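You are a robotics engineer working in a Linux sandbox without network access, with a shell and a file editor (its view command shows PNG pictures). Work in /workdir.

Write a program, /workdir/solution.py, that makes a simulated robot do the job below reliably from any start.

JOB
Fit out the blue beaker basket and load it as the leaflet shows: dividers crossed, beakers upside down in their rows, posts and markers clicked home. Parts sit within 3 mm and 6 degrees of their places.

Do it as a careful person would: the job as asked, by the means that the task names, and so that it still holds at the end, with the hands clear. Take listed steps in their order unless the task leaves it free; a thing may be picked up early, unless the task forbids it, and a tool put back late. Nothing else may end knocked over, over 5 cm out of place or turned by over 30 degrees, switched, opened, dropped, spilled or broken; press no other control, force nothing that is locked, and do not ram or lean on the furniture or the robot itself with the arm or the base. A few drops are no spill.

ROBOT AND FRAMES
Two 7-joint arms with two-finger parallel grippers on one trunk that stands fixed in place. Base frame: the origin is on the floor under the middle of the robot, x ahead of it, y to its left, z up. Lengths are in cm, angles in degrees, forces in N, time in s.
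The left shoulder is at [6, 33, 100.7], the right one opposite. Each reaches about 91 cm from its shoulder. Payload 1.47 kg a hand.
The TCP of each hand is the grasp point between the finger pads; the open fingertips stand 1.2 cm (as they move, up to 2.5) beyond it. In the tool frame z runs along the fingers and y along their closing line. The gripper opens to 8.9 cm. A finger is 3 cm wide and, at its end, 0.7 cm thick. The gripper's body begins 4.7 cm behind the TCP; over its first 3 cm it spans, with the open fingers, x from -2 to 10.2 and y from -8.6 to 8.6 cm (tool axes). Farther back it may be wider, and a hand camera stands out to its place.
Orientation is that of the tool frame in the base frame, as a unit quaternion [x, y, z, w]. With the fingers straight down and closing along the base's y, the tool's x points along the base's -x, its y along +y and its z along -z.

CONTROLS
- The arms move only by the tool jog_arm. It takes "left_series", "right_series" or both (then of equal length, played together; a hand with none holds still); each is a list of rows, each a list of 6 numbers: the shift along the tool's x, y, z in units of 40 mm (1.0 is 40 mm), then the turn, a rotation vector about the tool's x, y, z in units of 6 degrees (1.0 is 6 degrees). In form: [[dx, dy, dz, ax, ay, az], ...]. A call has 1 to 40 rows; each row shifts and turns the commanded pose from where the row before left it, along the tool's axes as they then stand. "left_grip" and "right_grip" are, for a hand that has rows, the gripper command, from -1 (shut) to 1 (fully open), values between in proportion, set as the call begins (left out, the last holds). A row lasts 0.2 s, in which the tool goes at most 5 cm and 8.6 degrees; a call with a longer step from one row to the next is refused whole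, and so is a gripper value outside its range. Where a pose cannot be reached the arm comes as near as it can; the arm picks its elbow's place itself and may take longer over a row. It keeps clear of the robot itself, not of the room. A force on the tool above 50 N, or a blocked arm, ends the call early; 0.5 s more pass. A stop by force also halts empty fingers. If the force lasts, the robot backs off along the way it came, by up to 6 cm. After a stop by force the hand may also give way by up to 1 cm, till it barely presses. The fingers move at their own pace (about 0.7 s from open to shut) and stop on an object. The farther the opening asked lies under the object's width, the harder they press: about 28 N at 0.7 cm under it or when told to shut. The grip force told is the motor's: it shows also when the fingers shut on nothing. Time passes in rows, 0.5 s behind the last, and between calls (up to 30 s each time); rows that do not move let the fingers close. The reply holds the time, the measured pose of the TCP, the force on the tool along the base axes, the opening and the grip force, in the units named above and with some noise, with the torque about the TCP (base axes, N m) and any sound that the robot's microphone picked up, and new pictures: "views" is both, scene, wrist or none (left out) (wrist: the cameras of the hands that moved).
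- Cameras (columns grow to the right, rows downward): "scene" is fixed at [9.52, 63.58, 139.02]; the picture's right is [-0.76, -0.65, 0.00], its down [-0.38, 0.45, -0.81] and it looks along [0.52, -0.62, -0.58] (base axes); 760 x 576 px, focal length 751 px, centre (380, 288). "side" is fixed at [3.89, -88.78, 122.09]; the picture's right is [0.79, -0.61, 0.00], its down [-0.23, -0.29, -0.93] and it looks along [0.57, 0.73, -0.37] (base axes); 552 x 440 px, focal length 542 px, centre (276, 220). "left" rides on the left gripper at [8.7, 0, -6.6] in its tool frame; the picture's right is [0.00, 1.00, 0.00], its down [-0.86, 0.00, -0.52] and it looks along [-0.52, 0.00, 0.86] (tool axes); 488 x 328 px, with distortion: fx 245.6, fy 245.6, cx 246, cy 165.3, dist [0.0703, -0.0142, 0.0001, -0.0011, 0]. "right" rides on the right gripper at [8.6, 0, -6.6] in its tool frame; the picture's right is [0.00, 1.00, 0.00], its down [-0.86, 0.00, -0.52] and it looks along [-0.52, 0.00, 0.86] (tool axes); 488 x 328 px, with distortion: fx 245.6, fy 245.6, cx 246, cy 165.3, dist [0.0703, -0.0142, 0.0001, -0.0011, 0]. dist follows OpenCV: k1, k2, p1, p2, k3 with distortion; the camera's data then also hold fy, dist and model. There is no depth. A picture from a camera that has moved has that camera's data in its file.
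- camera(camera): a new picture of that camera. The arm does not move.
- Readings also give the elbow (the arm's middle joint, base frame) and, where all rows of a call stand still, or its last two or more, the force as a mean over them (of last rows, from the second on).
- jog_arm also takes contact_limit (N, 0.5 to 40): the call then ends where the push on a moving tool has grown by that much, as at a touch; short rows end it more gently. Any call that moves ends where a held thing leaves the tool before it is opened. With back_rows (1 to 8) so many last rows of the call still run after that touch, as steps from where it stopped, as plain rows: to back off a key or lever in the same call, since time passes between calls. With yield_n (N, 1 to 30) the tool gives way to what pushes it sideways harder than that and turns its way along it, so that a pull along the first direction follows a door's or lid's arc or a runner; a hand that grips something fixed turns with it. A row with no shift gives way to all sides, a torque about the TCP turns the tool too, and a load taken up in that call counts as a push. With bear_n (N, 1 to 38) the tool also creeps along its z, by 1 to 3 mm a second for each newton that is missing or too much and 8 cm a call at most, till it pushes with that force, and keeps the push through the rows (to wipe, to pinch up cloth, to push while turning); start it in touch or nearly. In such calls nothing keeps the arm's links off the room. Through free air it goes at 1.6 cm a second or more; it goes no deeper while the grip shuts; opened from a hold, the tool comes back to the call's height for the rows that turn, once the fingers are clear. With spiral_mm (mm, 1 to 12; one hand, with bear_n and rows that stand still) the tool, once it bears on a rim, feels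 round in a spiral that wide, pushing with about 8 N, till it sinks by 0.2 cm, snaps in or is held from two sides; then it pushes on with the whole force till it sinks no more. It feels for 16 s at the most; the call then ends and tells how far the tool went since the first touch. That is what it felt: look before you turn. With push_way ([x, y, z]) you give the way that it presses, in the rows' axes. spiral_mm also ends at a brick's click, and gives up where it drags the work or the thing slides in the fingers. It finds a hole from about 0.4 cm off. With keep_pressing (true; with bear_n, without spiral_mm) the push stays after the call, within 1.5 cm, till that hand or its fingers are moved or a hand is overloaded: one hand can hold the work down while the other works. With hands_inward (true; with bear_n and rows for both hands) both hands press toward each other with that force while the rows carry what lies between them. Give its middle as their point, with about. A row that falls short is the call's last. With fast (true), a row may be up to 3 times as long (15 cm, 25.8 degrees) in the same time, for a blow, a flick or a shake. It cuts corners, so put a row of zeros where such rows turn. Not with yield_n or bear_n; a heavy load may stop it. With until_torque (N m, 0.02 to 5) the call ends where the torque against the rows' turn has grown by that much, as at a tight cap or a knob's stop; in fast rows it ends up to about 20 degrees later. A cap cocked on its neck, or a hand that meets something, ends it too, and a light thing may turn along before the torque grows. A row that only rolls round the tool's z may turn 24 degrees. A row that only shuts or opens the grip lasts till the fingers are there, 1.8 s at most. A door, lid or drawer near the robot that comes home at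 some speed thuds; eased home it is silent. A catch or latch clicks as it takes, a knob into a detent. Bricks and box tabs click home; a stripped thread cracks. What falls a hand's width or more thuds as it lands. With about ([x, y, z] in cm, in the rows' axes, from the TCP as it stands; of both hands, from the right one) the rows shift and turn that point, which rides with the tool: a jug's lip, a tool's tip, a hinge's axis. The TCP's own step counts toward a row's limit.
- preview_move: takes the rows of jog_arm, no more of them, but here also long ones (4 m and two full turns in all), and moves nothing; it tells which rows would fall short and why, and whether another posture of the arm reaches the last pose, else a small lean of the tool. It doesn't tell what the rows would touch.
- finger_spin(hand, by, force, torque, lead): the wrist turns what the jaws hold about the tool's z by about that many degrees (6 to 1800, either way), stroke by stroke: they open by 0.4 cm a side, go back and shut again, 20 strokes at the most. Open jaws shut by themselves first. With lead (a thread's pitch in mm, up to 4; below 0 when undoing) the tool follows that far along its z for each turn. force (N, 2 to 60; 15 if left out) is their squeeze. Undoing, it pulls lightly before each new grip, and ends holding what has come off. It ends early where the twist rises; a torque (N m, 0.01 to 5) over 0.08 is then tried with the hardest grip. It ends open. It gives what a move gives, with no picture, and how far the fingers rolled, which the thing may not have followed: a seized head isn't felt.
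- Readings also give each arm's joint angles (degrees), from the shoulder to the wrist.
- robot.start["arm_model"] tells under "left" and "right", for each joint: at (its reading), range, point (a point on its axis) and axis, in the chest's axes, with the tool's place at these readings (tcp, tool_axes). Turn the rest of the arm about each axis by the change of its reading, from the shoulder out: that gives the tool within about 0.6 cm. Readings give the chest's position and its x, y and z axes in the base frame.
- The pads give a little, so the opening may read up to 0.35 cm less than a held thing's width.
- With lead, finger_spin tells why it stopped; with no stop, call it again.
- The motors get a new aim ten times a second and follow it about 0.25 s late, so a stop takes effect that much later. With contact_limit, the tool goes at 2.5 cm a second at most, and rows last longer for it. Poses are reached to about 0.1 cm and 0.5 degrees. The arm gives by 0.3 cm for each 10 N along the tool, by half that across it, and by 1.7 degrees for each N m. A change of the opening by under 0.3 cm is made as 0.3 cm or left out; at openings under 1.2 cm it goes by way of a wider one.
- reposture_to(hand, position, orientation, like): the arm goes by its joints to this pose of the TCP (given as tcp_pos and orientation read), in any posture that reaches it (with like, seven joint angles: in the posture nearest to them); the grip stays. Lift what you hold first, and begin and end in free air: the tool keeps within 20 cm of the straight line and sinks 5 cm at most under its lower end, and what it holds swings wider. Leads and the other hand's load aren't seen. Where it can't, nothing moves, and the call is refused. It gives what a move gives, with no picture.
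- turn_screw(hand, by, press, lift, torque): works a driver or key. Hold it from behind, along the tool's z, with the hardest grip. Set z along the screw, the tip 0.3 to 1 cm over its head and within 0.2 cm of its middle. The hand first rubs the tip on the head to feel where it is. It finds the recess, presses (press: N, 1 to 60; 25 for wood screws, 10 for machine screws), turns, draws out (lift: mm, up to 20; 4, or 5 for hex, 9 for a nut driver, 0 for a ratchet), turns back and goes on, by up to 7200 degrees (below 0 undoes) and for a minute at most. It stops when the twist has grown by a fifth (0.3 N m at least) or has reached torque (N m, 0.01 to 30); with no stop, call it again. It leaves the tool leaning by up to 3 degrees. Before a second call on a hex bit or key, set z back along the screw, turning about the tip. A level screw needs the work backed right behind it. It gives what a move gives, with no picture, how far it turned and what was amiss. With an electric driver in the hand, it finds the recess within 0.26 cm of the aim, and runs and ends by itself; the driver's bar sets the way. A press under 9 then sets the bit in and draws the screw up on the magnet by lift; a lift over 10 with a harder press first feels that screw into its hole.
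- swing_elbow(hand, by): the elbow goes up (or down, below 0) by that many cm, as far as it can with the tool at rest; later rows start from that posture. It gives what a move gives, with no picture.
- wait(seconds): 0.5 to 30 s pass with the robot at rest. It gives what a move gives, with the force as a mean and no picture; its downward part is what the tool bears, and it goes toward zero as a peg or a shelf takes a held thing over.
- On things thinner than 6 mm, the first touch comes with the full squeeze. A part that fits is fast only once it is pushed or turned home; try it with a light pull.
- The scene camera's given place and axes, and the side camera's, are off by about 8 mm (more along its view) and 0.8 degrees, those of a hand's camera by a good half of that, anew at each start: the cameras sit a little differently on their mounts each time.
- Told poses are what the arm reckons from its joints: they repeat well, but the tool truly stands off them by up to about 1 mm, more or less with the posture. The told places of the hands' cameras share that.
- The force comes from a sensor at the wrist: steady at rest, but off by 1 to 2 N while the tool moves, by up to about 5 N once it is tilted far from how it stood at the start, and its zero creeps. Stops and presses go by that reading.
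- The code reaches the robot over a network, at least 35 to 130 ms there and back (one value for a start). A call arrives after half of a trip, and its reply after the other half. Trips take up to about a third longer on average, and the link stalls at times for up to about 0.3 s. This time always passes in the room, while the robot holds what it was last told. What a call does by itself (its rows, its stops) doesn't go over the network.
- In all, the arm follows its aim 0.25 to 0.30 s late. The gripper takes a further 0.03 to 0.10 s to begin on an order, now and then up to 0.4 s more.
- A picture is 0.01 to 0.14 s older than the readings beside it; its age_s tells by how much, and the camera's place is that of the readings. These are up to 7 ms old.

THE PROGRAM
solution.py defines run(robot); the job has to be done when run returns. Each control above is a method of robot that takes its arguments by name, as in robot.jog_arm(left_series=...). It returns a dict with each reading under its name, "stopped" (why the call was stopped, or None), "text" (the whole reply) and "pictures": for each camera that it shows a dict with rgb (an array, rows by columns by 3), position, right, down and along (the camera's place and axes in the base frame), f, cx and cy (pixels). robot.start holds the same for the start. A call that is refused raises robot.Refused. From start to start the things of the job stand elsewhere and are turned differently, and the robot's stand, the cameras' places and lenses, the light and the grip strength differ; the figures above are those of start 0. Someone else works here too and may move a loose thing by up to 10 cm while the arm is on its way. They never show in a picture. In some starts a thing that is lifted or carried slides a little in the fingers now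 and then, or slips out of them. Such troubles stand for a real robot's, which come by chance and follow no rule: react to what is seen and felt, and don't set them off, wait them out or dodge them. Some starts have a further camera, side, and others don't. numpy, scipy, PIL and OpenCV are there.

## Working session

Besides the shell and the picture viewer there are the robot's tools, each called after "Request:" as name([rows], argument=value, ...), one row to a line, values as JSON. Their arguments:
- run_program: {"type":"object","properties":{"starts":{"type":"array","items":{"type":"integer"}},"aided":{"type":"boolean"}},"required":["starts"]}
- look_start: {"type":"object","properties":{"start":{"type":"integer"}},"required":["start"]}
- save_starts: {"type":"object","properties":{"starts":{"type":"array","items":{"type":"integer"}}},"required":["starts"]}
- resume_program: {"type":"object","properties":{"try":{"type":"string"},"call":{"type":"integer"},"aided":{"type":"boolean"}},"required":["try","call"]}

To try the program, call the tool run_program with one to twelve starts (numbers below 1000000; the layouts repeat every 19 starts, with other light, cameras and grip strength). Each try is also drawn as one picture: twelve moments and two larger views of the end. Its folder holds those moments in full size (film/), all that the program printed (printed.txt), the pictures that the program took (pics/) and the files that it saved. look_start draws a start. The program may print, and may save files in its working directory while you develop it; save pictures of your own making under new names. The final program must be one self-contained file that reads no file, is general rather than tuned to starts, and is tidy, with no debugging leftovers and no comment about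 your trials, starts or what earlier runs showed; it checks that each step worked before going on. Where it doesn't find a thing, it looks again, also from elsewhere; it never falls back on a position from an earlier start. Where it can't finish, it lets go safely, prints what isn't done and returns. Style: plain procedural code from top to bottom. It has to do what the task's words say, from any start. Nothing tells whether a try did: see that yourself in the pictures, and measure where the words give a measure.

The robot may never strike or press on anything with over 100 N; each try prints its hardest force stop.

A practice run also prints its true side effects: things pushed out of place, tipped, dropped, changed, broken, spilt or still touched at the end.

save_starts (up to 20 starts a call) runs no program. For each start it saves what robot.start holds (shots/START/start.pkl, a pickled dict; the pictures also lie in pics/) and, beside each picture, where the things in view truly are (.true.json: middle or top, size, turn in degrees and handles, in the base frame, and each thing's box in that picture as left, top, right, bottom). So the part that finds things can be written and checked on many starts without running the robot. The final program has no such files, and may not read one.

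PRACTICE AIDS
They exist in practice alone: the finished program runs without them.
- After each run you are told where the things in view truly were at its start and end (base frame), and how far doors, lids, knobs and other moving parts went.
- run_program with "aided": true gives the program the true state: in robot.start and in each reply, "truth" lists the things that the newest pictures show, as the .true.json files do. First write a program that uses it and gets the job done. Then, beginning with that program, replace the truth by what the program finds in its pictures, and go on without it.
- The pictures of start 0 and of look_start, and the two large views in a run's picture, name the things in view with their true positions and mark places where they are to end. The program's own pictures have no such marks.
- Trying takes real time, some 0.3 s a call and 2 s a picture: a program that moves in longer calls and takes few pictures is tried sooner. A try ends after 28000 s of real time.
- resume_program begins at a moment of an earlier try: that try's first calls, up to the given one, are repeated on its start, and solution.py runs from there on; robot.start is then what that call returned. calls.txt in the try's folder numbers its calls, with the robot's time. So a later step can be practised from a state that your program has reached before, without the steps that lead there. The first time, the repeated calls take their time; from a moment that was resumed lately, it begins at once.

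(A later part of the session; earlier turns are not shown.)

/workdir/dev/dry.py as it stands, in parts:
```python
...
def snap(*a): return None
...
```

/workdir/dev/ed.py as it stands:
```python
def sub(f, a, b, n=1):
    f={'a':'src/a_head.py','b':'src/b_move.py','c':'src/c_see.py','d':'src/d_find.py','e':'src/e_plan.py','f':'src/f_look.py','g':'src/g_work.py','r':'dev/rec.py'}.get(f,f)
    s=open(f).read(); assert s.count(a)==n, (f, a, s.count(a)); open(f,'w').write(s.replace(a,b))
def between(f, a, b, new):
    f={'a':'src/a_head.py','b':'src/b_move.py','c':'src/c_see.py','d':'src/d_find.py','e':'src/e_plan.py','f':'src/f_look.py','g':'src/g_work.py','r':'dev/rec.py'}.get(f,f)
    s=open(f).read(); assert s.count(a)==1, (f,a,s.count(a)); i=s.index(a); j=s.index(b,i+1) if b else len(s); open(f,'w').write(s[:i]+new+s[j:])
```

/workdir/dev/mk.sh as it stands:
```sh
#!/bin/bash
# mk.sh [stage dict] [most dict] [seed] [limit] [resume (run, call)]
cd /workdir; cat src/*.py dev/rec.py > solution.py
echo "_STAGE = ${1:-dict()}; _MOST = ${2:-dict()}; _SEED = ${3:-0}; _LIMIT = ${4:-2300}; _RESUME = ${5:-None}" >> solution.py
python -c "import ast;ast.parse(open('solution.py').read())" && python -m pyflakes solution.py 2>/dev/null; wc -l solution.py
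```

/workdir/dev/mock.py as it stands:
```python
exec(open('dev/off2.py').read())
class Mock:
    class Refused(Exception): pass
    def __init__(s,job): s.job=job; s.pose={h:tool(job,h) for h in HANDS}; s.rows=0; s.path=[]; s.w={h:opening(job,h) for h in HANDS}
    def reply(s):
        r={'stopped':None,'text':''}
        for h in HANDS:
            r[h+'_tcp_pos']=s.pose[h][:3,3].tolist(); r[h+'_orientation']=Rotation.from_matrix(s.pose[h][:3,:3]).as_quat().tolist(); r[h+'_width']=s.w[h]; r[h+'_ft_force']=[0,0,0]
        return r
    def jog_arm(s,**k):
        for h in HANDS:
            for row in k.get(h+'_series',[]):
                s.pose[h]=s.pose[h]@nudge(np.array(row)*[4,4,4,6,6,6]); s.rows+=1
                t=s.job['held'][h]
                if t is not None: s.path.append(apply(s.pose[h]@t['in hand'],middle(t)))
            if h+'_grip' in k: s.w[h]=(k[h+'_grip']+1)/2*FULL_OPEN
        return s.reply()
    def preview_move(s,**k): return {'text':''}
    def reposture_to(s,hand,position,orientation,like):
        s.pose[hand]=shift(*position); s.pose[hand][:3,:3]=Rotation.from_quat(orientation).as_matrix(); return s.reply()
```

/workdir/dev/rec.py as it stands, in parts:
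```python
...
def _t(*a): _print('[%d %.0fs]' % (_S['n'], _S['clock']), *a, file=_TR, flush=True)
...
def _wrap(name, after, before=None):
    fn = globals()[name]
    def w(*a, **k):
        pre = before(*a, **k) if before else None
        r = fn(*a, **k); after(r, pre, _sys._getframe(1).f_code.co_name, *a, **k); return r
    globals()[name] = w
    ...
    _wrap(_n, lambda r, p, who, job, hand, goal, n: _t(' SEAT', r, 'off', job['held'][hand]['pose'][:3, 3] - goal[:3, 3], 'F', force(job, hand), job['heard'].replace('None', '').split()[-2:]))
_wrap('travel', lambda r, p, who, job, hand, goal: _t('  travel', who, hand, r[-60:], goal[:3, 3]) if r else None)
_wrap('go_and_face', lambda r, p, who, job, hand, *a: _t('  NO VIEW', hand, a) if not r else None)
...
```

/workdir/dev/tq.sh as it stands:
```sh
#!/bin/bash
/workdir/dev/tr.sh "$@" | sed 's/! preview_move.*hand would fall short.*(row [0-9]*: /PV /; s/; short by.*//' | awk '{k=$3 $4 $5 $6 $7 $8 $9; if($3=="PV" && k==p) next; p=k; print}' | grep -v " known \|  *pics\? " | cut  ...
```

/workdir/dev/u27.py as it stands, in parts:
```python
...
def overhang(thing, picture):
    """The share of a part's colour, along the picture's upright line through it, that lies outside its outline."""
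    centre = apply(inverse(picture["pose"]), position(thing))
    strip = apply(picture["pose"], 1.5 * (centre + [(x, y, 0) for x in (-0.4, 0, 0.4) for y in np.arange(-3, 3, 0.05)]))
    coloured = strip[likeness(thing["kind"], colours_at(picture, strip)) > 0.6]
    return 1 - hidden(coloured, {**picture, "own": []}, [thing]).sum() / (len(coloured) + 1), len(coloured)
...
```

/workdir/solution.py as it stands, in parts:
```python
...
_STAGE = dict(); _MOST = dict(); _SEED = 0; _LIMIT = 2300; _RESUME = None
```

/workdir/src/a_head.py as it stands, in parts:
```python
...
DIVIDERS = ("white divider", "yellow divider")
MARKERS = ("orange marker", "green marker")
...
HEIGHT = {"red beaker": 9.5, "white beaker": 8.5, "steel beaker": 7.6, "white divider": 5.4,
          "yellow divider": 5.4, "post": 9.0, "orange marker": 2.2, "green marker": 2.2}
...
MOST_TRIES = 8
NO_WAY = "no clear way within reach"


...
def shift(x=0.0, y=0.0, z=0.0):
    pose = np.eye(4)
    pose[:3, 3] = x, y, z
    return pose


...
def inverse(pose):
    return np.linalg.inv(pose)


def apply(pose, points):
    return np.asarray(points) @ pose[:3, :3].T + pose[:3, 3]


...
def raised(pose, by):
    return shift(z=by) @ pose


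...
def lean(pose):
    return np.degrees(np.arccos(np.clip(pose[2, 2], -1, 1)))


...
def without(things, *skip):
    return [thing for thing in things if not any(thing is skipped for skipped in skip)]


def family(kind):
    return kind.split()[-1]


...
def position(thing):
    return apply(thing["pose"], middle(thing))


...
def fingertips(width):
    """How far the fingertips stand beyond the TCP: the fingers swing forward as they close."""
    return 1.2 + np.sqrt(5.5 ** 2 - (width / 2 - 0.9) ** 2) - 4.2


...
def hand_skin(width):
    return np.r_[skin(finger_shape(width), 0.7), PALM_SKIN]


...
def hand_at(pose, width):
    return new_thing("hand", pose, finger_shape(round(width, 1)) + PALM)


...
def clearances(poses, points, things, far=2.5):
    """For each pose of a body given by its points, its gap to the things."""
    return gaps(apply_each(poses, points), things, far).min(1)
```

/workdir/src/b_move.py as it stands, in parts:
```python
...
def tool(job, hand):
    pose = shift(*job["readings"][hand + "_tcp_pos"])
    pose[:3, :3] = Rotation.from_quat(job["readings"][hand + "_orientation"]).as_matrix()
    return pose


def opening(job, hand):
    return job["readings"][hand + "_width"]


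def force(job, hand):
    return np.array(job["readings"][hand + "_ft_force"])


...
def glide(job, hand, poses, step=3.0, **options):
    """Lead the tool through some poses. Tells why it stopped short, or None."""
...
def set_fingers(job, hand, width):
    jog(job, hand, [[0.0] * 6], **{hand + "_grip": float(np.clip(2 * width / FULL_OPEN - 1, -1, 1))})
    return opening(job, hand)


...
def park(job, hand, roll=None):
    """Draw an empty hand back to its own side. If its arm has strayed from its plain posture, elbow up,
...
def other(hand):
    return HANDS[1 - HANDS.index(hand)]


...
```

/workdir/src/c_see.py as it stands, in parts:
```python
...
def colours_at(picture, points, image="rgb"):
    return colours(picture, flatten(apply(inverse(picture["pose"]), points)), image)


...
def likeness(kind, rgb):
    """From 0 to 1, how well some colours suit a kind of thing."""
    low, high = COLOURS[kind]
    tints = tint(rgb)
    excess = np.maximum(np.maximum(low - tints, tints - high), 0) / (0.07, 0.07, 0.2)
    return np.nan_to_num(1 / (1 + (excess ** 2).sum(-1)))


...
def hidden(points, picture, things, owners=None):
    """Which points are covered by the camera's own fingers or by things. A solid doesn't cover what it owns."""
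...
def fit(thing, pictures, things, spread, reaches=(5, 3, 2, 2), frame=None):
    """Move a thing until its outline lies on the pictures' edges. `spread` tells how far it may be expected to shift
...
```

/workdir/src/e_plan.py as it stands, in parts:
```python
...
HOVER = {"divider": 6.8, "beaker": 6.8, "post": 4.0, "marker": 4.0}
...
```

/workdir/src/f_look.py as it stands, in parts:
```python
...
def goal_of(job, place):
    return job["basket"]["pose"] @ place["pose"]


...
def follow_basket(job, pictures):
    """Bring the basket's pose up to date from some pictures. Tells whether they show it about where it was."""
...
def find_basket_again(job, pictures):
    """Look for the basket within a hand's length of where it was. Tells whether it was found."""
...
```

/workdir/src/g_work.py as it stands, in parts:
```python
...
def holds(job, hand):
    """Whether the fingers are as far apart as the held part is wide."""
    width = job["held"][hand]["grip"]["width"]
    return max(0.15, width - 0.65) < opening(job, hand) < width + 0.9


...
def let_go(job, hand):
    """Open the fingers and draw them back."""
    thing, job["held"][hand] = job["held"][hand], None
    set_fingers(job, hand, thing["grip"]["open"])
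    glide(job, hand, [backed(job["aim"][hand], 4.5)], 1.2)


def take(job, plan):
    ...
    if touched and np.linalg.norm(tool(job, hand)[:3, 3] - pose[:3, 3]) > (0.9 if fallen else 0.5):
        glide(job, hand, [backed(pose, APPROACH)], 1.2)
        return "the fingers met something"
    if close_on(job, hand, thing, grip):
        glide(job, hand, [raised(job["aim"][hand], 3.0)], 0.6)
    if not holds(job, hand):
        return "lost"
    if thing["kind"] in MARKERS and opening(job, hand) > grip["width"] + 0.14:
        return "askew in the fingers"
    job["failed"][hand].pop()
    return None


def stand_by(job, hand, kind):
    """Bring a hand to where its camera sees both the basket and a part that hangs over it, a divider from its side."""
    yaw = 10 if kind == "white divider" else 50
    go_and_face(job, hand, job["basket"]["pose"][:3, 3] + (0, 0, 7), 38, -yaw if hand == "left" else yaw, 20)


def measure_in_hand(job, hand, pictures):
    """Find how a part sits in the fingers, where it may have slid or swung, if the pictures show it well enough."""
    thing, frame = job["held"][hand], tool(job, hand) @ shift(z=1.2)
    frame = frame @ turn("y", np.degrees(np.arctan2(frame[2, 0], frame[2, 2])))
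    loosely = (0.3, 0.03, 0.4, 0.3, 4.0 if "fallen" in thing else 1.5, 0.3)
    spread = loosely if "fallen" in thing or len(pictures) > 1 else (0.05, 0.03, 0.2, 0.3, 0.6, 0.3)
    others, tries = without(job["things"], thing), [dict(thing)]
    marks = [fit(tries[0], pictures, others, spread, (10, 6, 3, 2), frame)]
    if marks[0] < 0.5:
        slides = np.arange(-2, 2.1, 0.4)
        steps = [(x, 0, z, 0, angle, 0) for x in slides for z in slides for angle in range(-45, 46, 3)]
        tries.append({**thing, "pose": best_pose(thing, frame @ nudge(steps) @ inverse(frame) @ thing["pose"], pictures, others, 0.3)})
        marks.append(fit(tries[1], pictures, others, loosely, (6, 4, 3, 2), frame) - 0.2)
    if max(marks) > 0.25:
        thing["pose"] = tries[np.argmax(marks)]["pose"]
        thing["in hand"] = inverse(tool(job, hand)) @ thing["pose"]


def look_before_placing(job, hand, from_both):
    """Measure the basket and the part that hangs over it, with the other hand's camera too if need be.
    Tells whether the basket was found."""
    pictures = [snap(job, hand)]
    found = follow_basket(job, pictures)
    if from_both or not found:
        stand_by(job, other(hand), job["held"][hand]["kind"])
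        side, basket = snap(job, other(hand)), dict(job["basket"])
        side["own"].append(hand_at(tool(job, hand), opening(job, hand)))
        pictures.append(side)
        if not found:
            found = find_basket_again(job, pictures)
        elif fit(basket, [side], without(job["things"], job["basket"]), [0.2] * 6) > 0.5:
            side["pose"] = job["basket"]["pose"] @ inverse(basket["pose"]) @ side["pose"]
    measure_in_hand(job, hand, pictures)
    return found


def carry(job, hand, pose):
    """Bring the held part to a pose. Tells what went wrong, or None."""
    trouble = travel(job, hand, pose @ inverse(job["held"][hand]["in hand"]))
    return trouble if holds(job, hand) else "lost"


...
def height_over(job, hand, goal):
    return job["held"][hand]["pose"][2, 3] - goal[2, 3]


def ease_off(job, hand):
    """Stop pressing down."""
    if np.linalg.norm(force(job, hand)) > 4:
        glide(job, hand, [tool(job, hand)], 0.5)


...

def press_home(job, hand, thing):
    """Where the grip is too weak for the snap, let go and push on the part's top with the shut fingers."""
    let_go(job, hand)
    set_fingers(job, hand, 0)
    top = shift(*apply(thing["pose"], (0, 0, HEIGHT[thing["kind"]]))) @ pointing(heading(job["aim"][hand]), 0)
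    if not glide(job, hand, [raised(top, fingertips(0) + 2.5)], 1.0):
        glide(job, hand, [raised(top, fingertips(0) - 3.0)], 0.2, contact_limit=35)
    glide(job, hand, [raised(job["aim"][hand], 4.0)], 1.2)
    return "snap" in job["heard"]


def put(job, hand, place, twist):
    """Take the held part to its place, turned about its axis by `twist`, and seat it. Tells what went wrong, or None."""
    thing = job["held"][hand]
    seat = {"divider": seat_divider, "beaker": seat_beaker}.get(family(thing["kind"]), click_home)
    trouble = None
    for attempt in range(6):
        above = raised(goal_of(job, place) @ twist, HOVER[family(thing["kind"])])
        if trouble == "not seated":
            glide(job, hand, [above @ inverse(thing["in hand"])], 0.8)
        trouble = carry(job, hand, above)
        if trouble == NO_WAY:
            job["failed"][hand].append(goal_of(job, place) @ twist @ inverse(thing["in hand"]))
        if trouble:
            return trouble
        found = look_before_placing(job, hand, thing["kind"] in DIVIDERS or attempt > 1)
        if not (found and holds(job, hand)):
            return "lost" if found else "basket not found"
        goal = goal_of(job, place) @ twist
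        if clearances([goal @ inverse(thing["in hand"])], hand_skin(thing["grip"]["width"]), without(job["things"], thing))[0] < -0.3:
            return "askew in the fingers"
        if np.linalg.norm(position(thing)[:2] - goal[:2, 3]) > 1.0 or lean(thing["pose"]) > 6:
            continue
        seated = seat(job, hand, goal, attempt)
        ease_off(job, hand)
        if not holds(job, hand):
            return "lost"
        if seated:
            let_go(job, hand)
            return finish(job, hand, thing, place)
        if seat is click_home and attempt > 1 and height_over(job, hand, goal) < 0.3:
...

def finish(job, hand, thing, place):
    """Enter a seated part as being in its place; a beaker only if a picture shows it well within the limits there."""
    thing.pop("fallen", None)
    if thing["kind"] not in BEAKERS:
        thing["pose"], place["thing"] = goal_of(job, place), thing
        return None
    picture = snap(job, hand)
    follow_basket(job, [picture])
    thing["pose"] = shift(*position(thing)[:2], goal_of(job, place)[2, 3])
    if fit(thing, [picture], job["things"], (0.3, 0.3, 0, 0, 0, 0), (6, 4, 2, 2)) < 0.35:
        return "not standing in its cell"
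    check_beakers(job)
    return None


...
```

```bash
cd /workdir && cp -r src old/src_018 && cat > /tmp/e1.py <<'EOF'
exec(open('dev/ed.py').read())
sub('g','''    if marks[0] < 0.5:
        slides''','''    if marks[0] < 0.5 and thing["kind"] not in MARKERS:
        slides''')
between('g','def look_before_placing','def carry','''def overhang(marker, picture):
    """The share of a marker's colour that shows outside its outline, on a strip that runs down a picture through it."""
    centre = apply(inverse(picture["pose"]), position(marker))
    strip = apply(picture["pose"], 1.5 * (centre + [(x, y, 0) for x in (-0.4, 0, 0.4) for y in np.arange(-3, 3, 0.05)]))
    coloured = strip[likeness(marker["kind"], colours_at(picture, strip)) > 0.6]
    return (~hidden(coloured, {**picture, "own": []}, [marker])).sum() / (len(coloured) + 1)


def look_before_placing(job, hand, from_both):
    """Measure the basket and the part that hangs over it, with the other hand's camera too if need be.
    Tells what is wrong, or None."""
    thing, pictures = job["held"][hand], [snap(job, hand)]
    found = follow_basket(job, pictures)
    if from_both or not found:
        stand_by(job, other(hand), thing["kind"])
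        side, basket = snap(job, other(hand)), dict(job["basket"])
        side["own"].append(hand_at(tool(job, hand), opening(job, hand)))
        pictures.append(side)
        if not found:
            found = find_basket_again(job, pictures)
        elif fit(basket, [side], without(job["things"], job["basket"]), [0.2] * 6) > 0.5:
            side["pose"] = job["basket"]["pose"] @ inverse(basket["pose"]) @ side["pose"]
    if not (found and holds(job, hand)):
        return "lost" if found else "basket not found"
    measure_in_hand(job, hand, pictures)
    return ASKEW if thing["kind"] in MARKERS and overhang(thing, pictures[0]) > 0.12 else None


''')
between('g','def press_home','def finish','''def press_home(job, hand, thing):
    """Where the grip is too weak for the snap, let go and, if the part stays standing, push on its top with the
    lowest edge of the shut fingers. Tells whether it snapped."""
    park(job, other(hand))
    let_go(job, hand)
    if fit(thing, [snap(job, hand)], job["things"], (0.1, 0.1, 0.4, 0, 0, 0)) < 0.4:
        return False
    aim = job["aim"][hand]
    edge = apply(aim, (np.clip(-6 * aim[2, 0], -1.2, 1.2), 0, fingertips(0)))
    touching = shift(*(apply(thing["pose"], (0, 0, HEIGHT[thing["kind"]])) - edge)) @ aim
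    if not glide(job, hand, [raised(touching, 1.5)], 0.8, contact_limit=4):
        set_fingers(job, hand, 0)
        glide(job, hand, [raised(touching, -2.5)], 0.2, contact_limit=30)
    glide(job, hand, [raised(job["aim"][hand], 4.0)], 1.2)
    return "snap" in job["heard"]


def put(job, hand, place, twist):
    """Take the held part to its place, turned about its axis by `twist`, and seat it. Tells what went wrong, or None."""
    thing = job["held"][hand]
    seat = {"divider": seat_divider, "beaker": seat_beaker}.get(family(thing["kind"]), click_home)
    trouble = None
    for attempt in range(6):
        above = raised(goal_of(job, place) @ twist, HOVER[family(thing["kind"])])
        if trouble == "not seated":
            glide(job, hand, [above @ inverse(thing["in hand"])], 0.8)
        trouble = carry(job, hand, above)
        if trouble == NO_WAY:
            job["failed"][hand].append(goal_of(job, place) @ twist @ inverse(thing["in hand"]))
        trouble = trouble or look_before_placing(job, hand, thing["kind"] in DIVIDERS or attempt > 1)
        if trouble:
            return trouble
        goal = goal_of(job, place) @ twist
        if clearances([goal @ inverse(thing["in hand"])], hand_skin(thing["grip"]["width"]), without(job["things"], thing))[0] < -0.3:
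            return ASKEW
        if np.linalg.norm(position(thing)[:2] - goal[:2, 3]) > 1.0 or lean(thing["pose"]) > 6:
            continue
        seated = seat(job, hand, goal, attempt)
        sliding = force(job, hand)[2] > 4 and height_over(job, hand, goal) < (0.3 if attempt > 1 else -0.5)
        ease_off(job, hand)
        if not holds(job, hand):
            return "lost"
        if seated:
            let_go(job, hand)
            return finish(job, hand, thing, place)
        if sliding and seat is click_home:
            thing["in hand"] = inverse(tool(job, hand)) @ goal
            return finish(job, hand, thing, place) if press_home(job, hand, thing) else "no click"
        trouble = "not seated"
    return trouble or "basket keeps moving"


''')
sub('g','''        return "askew in the fingers"
    job["failed"]''','''        return ASKEW
    job["failed"]''')
sub('a','''NO_WAY = "no clear way within reach"
''','''NO_WAY, ASKEW = "no clear way within reach", "askew in the fingers"
''')
sub('g','''            thing["in hand"] = inverse(tool(job, hand)) @ goal
            return finish''','''            thing["pose"], thing["in hand"] = goal, inverse(tool(job, hand)) @ goal
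            return finish''')
# staging of a weak squeeze
sub('r','''_wrap('travel',''','''_plain_click = click_home
def click_home(job, hand, goal, attempt):
    if attempt == 0 and _S['rng'].random() < _STAGE.get('weak', 0):
        w = job['held'][hand]['grip']['width'] - _S['rng'].uniform(0.1, 0.3)
        set_fingers(job, hand, w); _t('STAGED WEAK', w, opening(job, hand), job['readings'][hand + '_grasp_force'])
    return _plain_click(job, hand, goal, attempt)
_wrap('overhang', lambda r, *a: _t('  overhang %.2f' % r))
_wrap('travel',''')
EOF
python /tmp/e1.py && dev/mk.sh "dict(weak=.8)" && python dev/m1.py | tail -3; grep -n "WORK post" runs/018_start32/trace.txt runs/018_start49/trace.txt runs/018_start27/trace.txt | head -20
```

```text
2206 solution.py
015_start74 73 orange marker None None rows 37 inset 3.3..8.2 min 3.3  zmax 11.5 t 6.8
015_start74 204 red beaker None None rows 3 inset 33.1..32.2 min 32.2  zmax 7.5 t 0.2
015_start74 207 white beaker None None rows 3 inset 23.3..24.1 min 23.3  zmax 7.5 t 0.6
runs/018_start32/trace.txt:227:[340 512s] WORK post 1
runs/018_start32/trace.txt:248:[370 556s] WORK post 1
runs/018_start32/trace.txt:263:[390 584s] WORK post 1
runs/018_start32/trace.txt:277:[411 615s] WORK post 1
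runs/018_start49/trace.txt:255:[380 655s] WORK post 1
runs/018_start49/trace.txt:292:[425 719s] WORK post 1
runs/018_start49/trace.txt:314:[457 771s] WORK post 1
runs/018_start49/trace.txt:335:[484 813s] WORK post 1
runs/018_start27/trace.txt:235:[351 521s] WORK post 1
runs/018_start27/trace.txt:251:[375 559s] WORK post 1
runs/018_start27/trace.txt:271:[400 594s] WORK post 1
runs/018_start27/trace.txt:286:[422 624s] WORK post 1
```

Request:
run_program(starts=[100,101,102,103], aided=true)

```text
start 100: the program ran to its end; ended at 1023 s after 630 calls; force stops 0; side effects: none; picture: runs/019_start100/film.png
truly, at the start (base frame, cm): beaker basket middle [55.3, -9.6, 76.2], turned -89.0 degrees; yellow divider middle [53.7, -44.1, 77.3], turned -75.0 degrees; white divider middle [49.8, -45.1, 77.3], turned -75.0 degrees; yellow divider middle [46.0, -46.1, 77.3], turned -75.0 degrees; white divider middle [42.1, -47.1, 77.3], turned -75.0 degrees; red beaker middle [62.7, 19.4, 79.2], turned 90.0 degrees; red beaker middle [53.5, 27.8, 79.2], turned 90.0 degrees; red beaker middle [72.0, 10.9, 79.2], turned 90.0 degrees; white beaker middle [53.6, 10.8, 78.7], turned 90.0 degrees; white beaker middle [71.9, 27.9, 78.7], turned 90.0 degrees; white beaker middle [62.7, 27.9, 78.7], turned 90.0 degrees; steel beaker middle [71.9, 19.4, 78.2], turned 90.0 degrees; steel beaker middle [62.8, 10.9, 78.2], turned 90.0 degrees; steel beaker middle [53.5, 19.3, 78.2], turned 90.0 degrees; stacking post middle [43.4, 29.5, 79.1], turned 88.0 degrees; stacking post middle [43.3, 25.3, 79.1], turned 88.0 degrees
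truly, at the end (base frame, cm): beaker basket middle [55.5, -9.7, 76.2], turned -88.0 degrees; yellow divider middle [56.0, -13.7, 77.2], turned 2.0 degrees; white divider middle [59.8, -9.5, 77.2], turned -88.0 degrees; yellow divider middle [55.7, -5.6, 77.2], turned 2.0 degrees; white divider middle [51.8, -9.8, 77.2], turned -88.0 degrees; red beaker middle [64.2, -17.4, 79.3], turned 63.0 degrees; red beaker middle [63.6, -1.3, 79.3], turned 64.0 degrees; red beaker middle [63.8, -9.4, 79.3], turned 74.0 degrees; white beaker middle [56.0, -17.7, 78.8], turned 63.0 degrees; white beaker middle [55.3, -1.7, 78.8], turned 63.0 degrees; white beaker middle [55.8, -9.6, 78.8], turned 53.0 degrees; steel beaker middle [47.5, -1.9, 78.3], turned 63.0 degrees; steel beaker middle [48.0, -18.0, 78.3], turned 63.0 degrees; steel beaker middle [47.8, -10.0, 78.3], turned 65.0 degrees; stacking post middle [42.2, 3.0, 80.5], turned 54.0 degrees; stacking post middle [43.1, -23.3, 80.5], turned 40.0 degrees
The basket is fitted out and loaded.
err mm 1101111113100--10
cpu 86 real 937 pics 86

start 101: the program ran to its end; ended at 1455 s after 902 calls; force stops 1, the hardest at 50 N; side effects: none; picture: runs/019_start101/film.png
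truly, at the start (base frame, cm): beaker basket middle [53.0, 0.9, 76.2], turned -90.0 degrees; yellow divider middle [50.2, -36.7, 77.3], turned -86.0 degrees; white divider middle [46.2, -37.0, 77.3], turned -86.0 degrees; yellow divider middle [42.2, -37.3, 77.3], turned -86.0 degrees; white divider middle [38.2, -37.6, 77.3], turned -86.0 degrees; red beaker middle [57.6, 29.5, 79.2], turned 90.0 degrees; red beaker middle [48.4, 38.0, 79.2], turned 90.0 degrees; red beaker middle [66.8, 21.0, 79.2], turned 90.0 degrees; white beaker middle [48.4, 21.0, 78.7], turned 90.0 degrees; white beaker middle [66.8, 38.0, 78.7], turned 90.0 degrees; white beaker middle [57.6, 38.0, 78.7], turned 90.0 degrees; steel beaker middle [66.8, 29.5, 78.2], turned 90.0 degrees; steel beaker middle [57.6, 21.0, 78.2], turned 90.0 degrees; steel beaker middle [48.4, 29.5, 78.2], turned 90.0 degrees; stacking post middle [38.3, 40.6, 79.1], turned 85.0 degrees; stacking post middle [38.0, 36.4, 79.1], turned 85.0 degrees
truly, at the end (base frame, cm): beaker basket middle [51.3, 1.3, 76.2], turned -89.0 degrees; yellow divider middle [51.7, -2.7, 77.2], turned 1.0 degrees; white divider middle [55.7, 1.4, 77.2], turned -89.0 degrees; yellow divider middle [51.5, 5.3, 77.2], turned 1.0 degrees; white divider middle [47.6, 1.2, 77.2], turned -89.0 degrees; red beaker middle [59.7, -6.6, 79.3], turned 61.0 degrees; red beaker middle [59.7, 1.4, 79.3], turned 52.0 degrees; red beaker middle [59.5, 9.6, 79.3], turned 83.0 degrees; white beaker middle [51.7, -6.7, 78.8], turned 49.0 degrees; white beaker middle [51.3, 9.3, 78.8], turned 62.0 degrees; white beaker middle [51.5, 1.3, 78.8], turned 57.0 degrees; steel beaker middle [43.4, 9.3, 78.3], turned 70.0 degrees; steel beaker middle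 [43.7, -7.0, 78.3], turned 60.0 degrees; steel beaker middle [43.6, 1.2, 78.3], turned 70.0 degrees; stacking post middle [65.1, -11.5, 80.5], turned 63.0 degrees; stacking post middle [38.2, 14.2, 80.5], turned 73.0 degrees
The basket is fitted out and loaded.
err mm 11011111221011--1
cpu 123 real 1339 pics 136

start 102: the program ran to its end; ended at 1405 s after 839 calls; force stops 0; side effects: none; picture: runs/019_start102/film.png
truly, at the start (base frame, cm): beaker basket middle [61.8, 5.0, 76.2], turned -90.0 degrees; yellow divider middle [59.0, -31.0, 77.3], turned -89.0 degrees; white divider middle [55.0, -31.1, 77.3], turned -89.0 degrees; yellow divider middle [51.0, -31.2, 77.3], turned -89.0 degrees; white divider middle [47.0, -31.3, 77.3], turned -89.0 degrees; red beaker middle [68.4, 34.9, 79.2], turned 91.0 degrees; red beaker middle [59.1, 43.3, 79.2], turned 91.0 degrees; red beaker middle [77.6, 26.5, 79.2], turned 91.0 degrees; white beaker middle [59.2, 26.3, 78.7], turned 91.0 degrees; white beaker middle [77.5, 43.5, 78.7], turned 91.0 degrees; white beaker middle [68.3, 43.4, 78.7], turned 91.0 degrees; steel beaker middle [77.6, 35.0, 78.2], turned 91.0 degrees; steel beaker middle [68.4, 26.4, 78.2], turned 91.0 degrees; steel beaker middle [59.2, 34.8, 78.2], turned 91.0 degrees; stacking post middle [48.8, 43.6, 79.1], turned 89.0 degrees; stacking post middle [48.8, 39.4, 79.1], turned 89.0 degrees
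truly, at the end (base frame, cm): beaker basket middle [61.8, 4.7, 76.2], turned -90.0 degrees; yellow divider middle [62.1, 0.7, 77.2], turned 0.0 degrees; white divider middle [66.1, 4.7, 77.2], turned -90.0 degrees; yellow divider middle [62.1, 8.7, 77.2], turned 0.0 degrees; white divider middle [58.1, 4.7, 77.2], turned -90.0 degrees; red beaker middle [70.3, 4.8, 79.3], turned 61.0 degrees; red beaker middle [70.1, 12.7, 79.3], turned 61.0 degrees; red beaker middle [70.1, -3.1, 79.3], turned 70.0 degrees; white beaker middle [62.1, -3.3, 78.8], turned 61.0 degrees; white beaker middle [62.1, 4.7, 78.8], turned 50.0 degrees; white beaker middle [62.1, 12.7, 78.8], turned 61.0 degrees; steel beaker middle [54.0, 12.8, 78.3], turned 81.0 degrees; steel beaker middle [54.0, -3.3, 78.3], turned 60.0 degrees; steel beaker middle [54.0, 4.7, 78.3], turned 61.0 degrees; stacking post middle [75.3, -8.4, 80.5], turned 77.0 degrees; stacking post middle [48.9, 17.9, 80.5], turned 62.0 degrees
The basket is fitted out and loaded.
err mm 10003111111110--1
cpu 92 real 1243 pics 130

start 103: the program ran to its end; ended at 2329 s after 1256 calls; force stops 0; side effects: none; picture: runs/019_start103/film.png
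truly, at the start (base frame, cm): beaker basket middle [51.8, 5.0, 76.2], turned -90.0 degrees; yellow divider middle [49.0, -23.8, 77.3], turned -88.0 degrees; white divider middle [45.0, -23.9, 77.3], turned -88.0 degrees; yellow divider middle [41.0, -24.0, 77.3], turned -88.0 degrees; white divider middle [37.0, -24.1, 77.3], turned -88.0 degrees; red beaker middle [57.8, 34.4, 79.2], turned 90.0 degrees; red beaker middle [48.6, 42.9, 79.2], turned 90.0 degrees; red beaker middle [67.0, 25.9, 79.2], turned 90.0 degrees; white beaker middle [48.6, 25.9, 78.7], turned 90.0 degrees; white beaker middle [67.0, 42.9, 78.7], turned 90.0 degrees; white beaker middle [57.8, 42.9, 78.7], turned 90.0 degrees; steel beaker middle [67.0, 34.4, 78.2], turned 90.0 degrees; steel beaker middle [57.8, 25.9, 78.2], turned 90.0 degrees; steel beaker middle [48.6, 34.4, 78.2], turned 90.0 degrees; stacking post middle [37.7, 44.9, 79.1], turned 88.0 degrees; stacking post middle [37.5, 40.7, 79.1], turned 88.0 degrees
truly, at the end (base frame, cm): beaker basket middle [51.8, 4.6, 76.2], turned -89.0 degrees; yellow divider middle [52.2, 0.7, 77.2], turned 1.0 degrees; white divider middle [56.1, 4.7, 77.2], turned -89.0 degrees; yellow divider middle [52.1, 8.6, 77.2], turned 0.0 degrees; white divider middle [48.2, 4.6, 77.2], turned -89.0 degrees; red beaker middle [60.2, 4.6, 79.3], turned 61.0 degrees; red beaker middle [60.4, -3.4, 79.3], turned 43.0 degrees; red beaker middle [60.0, 12.9, 79.3], turned 81.0 degrees; white beaker middle [52.3, -3.4, 78.8], turned 65.0 degrees; white beaker middle [52.1, 12.8, 78.8], turned 61.0 degrees; white beaker middle [52.2, 4.6, 78.8], turned 51.0 degrees; steel beaker middle [43.9, 12.5, 78.3], turned 60.0 degrees; steel beaker middle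 [44.1, -3.5, 78.3], turned 52.0 degrees; steel beaker middle [44.0, 4.7, 78.3], turned 51.0 degrees; stacking post middle [65.4, -8.4, 80.5], turned 174.0 degrees; stacking post middle [37.5, 40.7, 79.1], turned 88.0 degrees
post: stopped in row 3 (left hand): the held thing left the tool; the commanded pose is now the measured one
nd, rows[:40], **options)
  File "solution.py", line 351, in jog
    return note(job, job["robot"].jog_arm(**{hand + "_series": rows}, **options))
                     ~~~~~~~~~~~~~~~~~~~~^^^^^^^^^^^^^^^^^^^^^^^^^^^^^^^^^^^^^^^
  File "solution.py", line 2074, in call
    if _time.time() - _S['w'] > _LIMIT: raise TimeoutError
                                        ^^^^^^^^^^^^^^^^^^
TimeoutError

cpu 317 real 2302 pics 259
```

```bash
cd /workdir && n=$(grep -n "WORK post" runs/019_start103/trace.txt | head -1 | cut -d: -f1); cat dev/tr.sh; dev/tq.sh 019_start103 | awk '/WORK post/{f=1} f' | head -150
```

```text
#!/bin/bash
# tr.sh run [from [to]] : compact trace
sed 's/  */ /g; s/\[ /[/g; s/ \]/]/g; s/look_before_placing/lbp/g; s/follow_basket //; s/\b0\.\([0-9]\)/.\1/g' /workdir/runs/$1/trace.txt | awk -v a=${2:-0} -v b=${3:-99999} '{n=substr($1,2)+0; if(n>=a && n<=b) print}' | cut -c1-200
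[354 535s] WORK post 1
[354 535s] TAKE post left tilt 24->25 yaw -50->-89 w 1.9 cost 3.1(.3) from [37.6 45. 79.2] to [65.6 -8.3 76.1]
[360 542s] fit take post q .78 [.08 -.15 0. 0. 0. 0.] T [.01 -.02 .07] tilt 0/0
[362 548s] grip l 1.87 27.4
[370 559s] fit basket q .62 [-.05 .25 0. 0. 0. .11] T [-.03 .31 .08] tilt 0/0
[370 559s] fit measure_in_hand post q .71 [-.04 -.02 .06 -.12 .63 -.02] T [.05 .13 -.05] tilt 0/1
[371 561s] STAGED WEAK 1.743445412910623 1.76 .0
[372 565s] glide lead l 10 err [-.05 -.07 .06] F [-.5 0. 2.7] w 1.87
[373 566s] glide click_home l err [-.01 -.02 .07] F [-.4 .1 2.5] w 1.87
[374 568s] glide click_home l err [0. -.01 .06] F [-.5 -.1 2.6] w 1.87
[375 569s] glide click_home l err [.04 .03 .06] F [-.7 0. 2.5] w 1.87
[375 569s] SEAT False off [-.06 .03 -.99] F [-.7 0. 2.5] []
[380 573s] fit basket q .56 [-.06 -.02 0. 0. 0. .02] T [-.09 .29 .08] tilt 0/0
[380 573s] fit measure_in_hand post q .33 [-.01 0. -.08 .04 .13 0.] T [-.01 .31 -1.16] tilt 0/0
[380 573s] fit measure_in_hand post q .25 [.2 .02 .13 .08 .85 -.04] T [.01 1.02 -2.08] tilt 0/38
[381 577s] glide lead l 10 err [.11 -.06 -0.] F [-.6 -.2 -.5] w 1.87
[382 578s] glide click_home l err [.12 -.08 -.06] F [-.4 .1 -.5] w 1.87
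[383 580s] glide click_home l err [.15 -.08 -0.] F [-.4 .3 -.5] w 1.87
[384 581s] glide click_home l err [.12 .01 .03] F [-.4 -.1 -.4] w 1.87
[384 581s] SEAT False off [.05 .01 -1.02] F [-.4 -.1 -.4] []
[389 586s] fit basket q .59 [.04 -.01 0. 0. 0. -.09] T [-.05 .27 .08] tilt 0/0
[392 594s] fit measure_in_hand post q .33 [.07 -.01 -.14 -.08 -.52 -.02] T [.03 .21 -1.26] tilt 1/1
[392 594s] fit measure_in_hand post q .31 [-.01 -.01 .28 -.11 -.21 -.03] T [.02 .01 -1.27] tilt 1/3
[393 598s] glide lead l 10 err [.09 -.1 .09] F [-.6 0. -.3] w 1.87
[394 600s] glide click_home l err [.12 -.11 .08] F [-.6 0. -.4] w 1.87
[395 601s] glide click_home l err [.09 .03 .02] F [-.2 .1 -.3] w 1.87
[396 603s] glide click_home l err [.08 -.01 .06] F [-.6 -.2 -.2] w 1.87
[396 603s] SEAT False off [.03 -.02 -.99] F [-.6 -.2 -.2] []
[401 607s] fit basket q .60 [-.02 .03 0. 0. 0. .01] T [-.07 .31 .08] tilt 0/0
[404 608s] fit measure_in_hand post q .31 [.28 .02 -.45 .2 -.55 .04] T [-.02 -.09 -1.79] tilt 0/1
[404 608s] fit measure_in_hand post q .33 [.1 .02 .12 .18 -.12 .04] T [-.02 -.17 -1.65] tilt 0/3
[405 612s] glide lead l 10 err [.16 -.04 .34] F [-.8 -.4 2.5] w 1.87
[406 613s] glide click_home l err [-.01 .11 -.09] F [-.1 -.3 2.4] w 1.87
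[407 615s] glide click_home l err [.01 .06 -.05] F [-.5 -.5 3.] w 1.85
[408 616s] glide click_home l err [.02 .03 -.03] F [-.6 -.7 3.1] w 1.87
[409 618s] glide click_home l err [.01 .17 -.07] F [.8 -.8 2.9] w 1.87
[409 618s] SEAT False off [.1 -.01 -1.22] F [.8 -.8 2.9] []
[414 621s] fit basket q .59 [.02 -.04 0. 0. 0. .15] T [-.05 .27 .08] tilt 0/0
[417 622s] fit measure_in_hand post q .22 [.64 0. -.21 .01 .5 .01] 
[417 622s] fit measure_in_hand post q .34 [.14 -.01 -.03 -.08 -.14 -.04] T [.03 -.41 -1.59] tilt 8/0
[418 626s] glide lead l 10 err [-.07 -.01 -.21] F [-.4 -.2 -.4] w 1.87
[419 628s] glide click_home l err [-.06 -0. -.13] F [-.4 -.3 -.3] w 1.87
[420 629s] glide click_home l err [-.05 -.01 -.18] F [-.5 -.2 -.5] w 1.87
[421 631s] glide click_home l err [-.02 .01 -.14] F [-.4 -.1 -.5] w 1.87
[421 631s] SEAT False off [-.07 .04 -1.21] F [-.4 -.1 -.5] []
[426 635s] fit basket q .60 [0. .02 0. 0. 0. -.1] T [-.05 .28 .08] tilt 0/0
[429 636s] fit measure_in_hand post q .18 [.26 0. -.13 .02 -1.01 0.] 
[429 636s] fit measure_in_hand post q .34 [.15 -.01 .21 -.07 .14 -.03] T [-.01 -.39 -1.35] tilt 8/1
[430 640s] glide lead l 10 err [.03 -.04 -.18] F [-.5 -.3 -.4] w 1.87
[431 641s] glide click_home l err [.05 -.04 -.2] F [-.4 -.1 -.3] w 1.87
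[432 642s] glide click_home l err [.08 -.02 -.18] F [-.5 -.2 -.3] w 1.87
[433 644s] glide click_home l err [.08 -.02 -.13] F [-.5 -.3 -.2] w 1.87
[433 644s] SEAT False off [.02 .02 -1.2] F [-.5 -.3 -.2] []
[433 644s] TROUBLE put not seated
[433 644s] SAY post: not seated
[441 659s] glide lead l 3 err [.02 .07 .08] F [-.3 -.3 -.9] w 1.87
[443 661s] FORGET recover post [37.7 45.2 78.2]
[463 702s] fit basket q .51 [.03 -.34 0. 0. 0. -.03] T [-.02 -.06 .08] tilt 0/0
[463 702s] fit basket q .50 [-0. 0. 0. 0. 0. 0.] T [-.03 -.06 .08] tilt 0/0
[474 726s] upright post 1
[474 726s] .66 [41.7 42.9 75.] [-.01 -1. .03] T [-.03 .03 0.] tilt 90/88
[474 726s] .66 [41.7 42.9 75.] [-.01 -1. .03] T [-.03 .03 .01] tilt 90/88
[474 726s] .66 [41.7 42.9 75.] [-.01 -1. .03] T [-.03 .03 .01] tilt 90/88
[485 756s] .68 [41.7 43. 75.] [0. -1. .01] T [-.02 .05 .04] tilt 90/90
[485 756s] .67 [41.7 43. 75.] [0. -1. 0.] T [-.02 .05 .04] tilt 90/90
[485 756s] .67 [41.7 43. 75.] [0. -1. 0.] T [-.02 .05 .04] tilt 90/90
[485 756s] settled [41.68 42.95 75.04] [0. -1. .01] T [-.02 .05 .04] tilt 90/90
[485 756s] WORK post 2
[485 756s] TAKE post left tilt 7->7 yaw -90->-90 w 1.9 cost 5.1(.9) from [41.7 43. 75.] to relay
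[491 771s] fit take post q .67 [-.11 .02 .01 -.3 -.01 -1.6] T [-.13 .08 .05] tilt 90/89
[492 776s] glide take l 4 STOP err [.07 .01 .73] F [-.2 -.6 .3] w 3.17
[493 777s] grip l 1.8 28.0
[494 779s] PASS False (np.float64(3.0), array([-2.59, 0. , 2.8]), array([-0. , -1.2 , 9.01]))
[503 796s] fit measure_in_hand post q .77 [-.02 -.03 -.13 .13 .25 -.26] T [0. .08 .02] tilt 53/52
[505 801s] grip r 1.87 28.0
[510 810s] done hand_over None
[517 826s] fit basket q .61 [.01 .02 0. 0. 0. .03] T [-.01 -.04 .08] tilt 0/0
[517 826s] fit measure_in_hand post q .74 [.11 .02 -.11 .19 1.4 .03] T [.03 -.17 .02] tilt 0/1
[518 828s] STAGED WEAK 1.7536323319877638 1.76 .0
[519 831s] glide lead r 10 err [-.01 -.09 -.04] F [.3 .6 2.4] w 1.87
[520 833s] glide click_home r err [-.02 -.12 .02] F [1.3 -.3 2.7] w 1.87
[521 834s] glide click_home r err [-.06 -.07 .06] F [.6 .4 2.4] w 1.87
[522 836s] glide click_home r err [-.04 -.1 .01] F [.4 .3 2.4] w 1.87
[522 836s] SEAT False off [-.02 -.06 -1.05] F [.4 .3 2.4] []
[527 841s] fit basket q .62 [.05 .02 0. 0. 0. -.07] T [.04 -.03 .08] tilt 0/0
[527 841s] fit measure_in_hand post q .35 [.06 .01 -.07 .01 .79 .01] T [.09 -.04 -1.06] tilt 0/1
[527 841s] fit measure_in_hand post q .57 [-.03 .02 .09 .11 3.05 .05] T [.25 -.82 -1.4] tilt 0/42
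[527 841s] TROUBLE put askew in the fingers
[527 841s] SAY post: askew in the fingers
[529 843s] PV joint 2, 7 at its end (1 is at the shoulder)
[531 843s] travel carry right no clear way within reach [43.34 37.79 77.83]
[532 849s] glide lead r 3 STOP err [-.04 .01 4.02] F [.4 .2 -.9] w 1.87
[534 851s] FORGET recover post [65.7 -9.4 81.3]
[551 886s] fit basket q .54 [.02 -.01 0. 0. 0. .08] T [.06 -.04 .08] tilt 0/0
[551 886s] fit basket q .54 [-0. -0. 0. 0. 0. 0.] T [.06 -.04 .08] tilt 0/0
[566 918s] upright post 1 [37.8 38.5 74.7]
[566 918s] WORK post 3
[566 918s] TAKE post left tilt 30->30 yaw -90->-89 w 1.9 cost 3.4(.5) from [37.2 32.3 79.2] to [65.7 -8.4 76.1]
[573 937s] fit take post q .84 [.03 .06 0. 0. 0. -0.] 
[575 942s] grip l 1.87 27.8
[580 952s] ! jog_arm {'heard': 'snap'}
[580 952s] glide <genexpr> l err [.19 -.63 2.75] F [-3.6 -.3 27.2] w 1.87
[581 953s] glide <genexpr> l err [.31 -.54 2.61] F [-3. -.7 26.2] w 1.87
[582 953s] fit basket q .46 [-.04 .12 0. 0. 0. .09] T [.02 .08 .08] tilt 0/0
[582 953s] rim .46
[582 953s] fit measure_in_hand post q .34 [.01 -.01 -.4 -.17 -.05 -.01] 
[582 953s] fit measure_in_hand post q .34 [-.13 .01 .01 .02 .24 .01] 
[583 955s] STAGED WEAK 1.7549619865832182 1.87 2.5
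[584 956s] glide lead l 10 STOP err [.03 -.34 4.03] F [-.4 -.2 -1.5] w 1.8
[584 956s] SEAT False off [.01 -.44 4.34] F [-.4 -.2 -1.5] []
[589 960s] fit basket q .43 [-.03 -.07 0. 0. 0. .06] T [-.01 .02 .08] tilt 0/0
[589 960s] rim .45
[589 960s] fit measure_in_hand post q .38 [-.01 0. -.11 -.02 .15 0.] 
[589 960s] fit measure_in_hand post q .51 [.46 .01 -.15 .08 -.35 .01] T [-0. .87 2.38] tilt 0/21
[590 964s] ! jog_arm {'heard': 'thud'}
[590 964s] glide lead l 10 STOP err [.04 .12 .48] F [.8 -.9 -.6] w 1.87
[591 966s] glide click_home l err [-.02 .02 .44] F [-2.1 1. 2.8] w 1.87
[592 967s] glide click_home l err [.08 -.08 .18] F [-1.1 0. 3.3] w 1.87
[593 968s] glide click_home l err [.09 -.1 .01] F [0. .2 3.7] w 1.87
[594 970s] glide click_home l err [.07 -.08 .03] F [.7 -.1 3.3] w 1.87
[595 971s] glide click_home l err [.09 -.03 0.] F [-.2 -.6 3.5] w 1.87
[595 971s] SEAT False off [.02 .15 -1.03] F [-.2 -.6 3.5] ['thud']
[596 973s] ! jog_arm {'stopped': 'the held thing left the tool'}
[596 973s] glide put l STOP err [-.04 -.03 -1.69] F [-.3 -.2 -.7] w 1.87
[598 975s] ! jog_arm {'stopped': 'the held thing left the tool'}
[598 975s] glide <genexpr> l STOP err [0. -.03 -1.04] F [-.7 -.1 -.8] w 1.76
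[598 975s] travel carry left ng left the tool; the commanded pose is now the measured one [65.62 -7.41 88.25]
[598 975s] TROUBLE put stopped in row 3 (left hand): the held thing left the tool; the commanded pose is now the measured one
[598 975s] SAY post: stopped in row 3 (left hand): the held thing left the tool; the commanded pose is now the measured one
[605 988s] glide lead l 3 err [-.06 .03 .07] F [-.4 -.1 -.5] w 1.76
[607 991s] FORGET recover post [37. 32.2 78.1]
[625 1023s] fit basket q .55 [-.04 -.03 0. 0. 0. -.32] T [.05 -.02 .08] tilt 0/0
[625 1023s] fit basket q .55 [-0. 0. 0. 0. 0. 0.] T [.05 -.02 .08] tilt 0/0
[636 1048s] FORGET check_known post [37.8 38.5 79.2]
[636 1048s] upright post 2
[636 1048s] .17 [38.7 38. 77.6] [.18 -.58 .8] T [1.24 -2.74 -1.47] tilt 0/37
[636 1048s] .15 [38.7 38. 77.5] [.2 -.61 .77] T [1.22 -2.66 -1.6] tilt 0/40
[636 1048s] .15 [38.3 38.9 77.] [-.13 .58 -.8] T [.85 -1.83 -2.07] tilt 0/144
[647 1078s] .09 [38.9 36.2 95.7] [.36 .31 -.88] 
[647 1078s] .09 [39.3 36.7 95.4] [-.19 -.12 .97] 
[647 1078s] .09 [38.8 36. 96.4] [.33 .32 -.89] 
[666 1107s] upright post 2
[666 1107s] .79 [70.6 -14.5 75.5] [-.28 .96 -0.] 
[666 1107s] .79 [70.6 -14.5 75.5] [-.28 .96 -0.] 
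[666 1107s] .78 [70.6 -14.5 75.5] [-.28 .96 -0.] 
[668 1121s] NO VIEW left (array([70.62, -14.52, 74.08]), np.float64(24.420573685663058), 75, 0)
[669 1121s] NO VIEW right (array([70.62, -14.52, 74.08]), np.float64(24.420573685663058), 115, 0)
[670 1121s] NO VIEW right (array([70.62, -14.52, 74.08]), np.float64(24.420573685663058), 20, -15)
[673 1128s] glide <genexpr> r err [.06 -.01 -.42] F [-.7 .3 -.8] w 3.17
[674 1128s] .77 [70.5 -14.4 75.6] [-.29 .96 -0.] 
```

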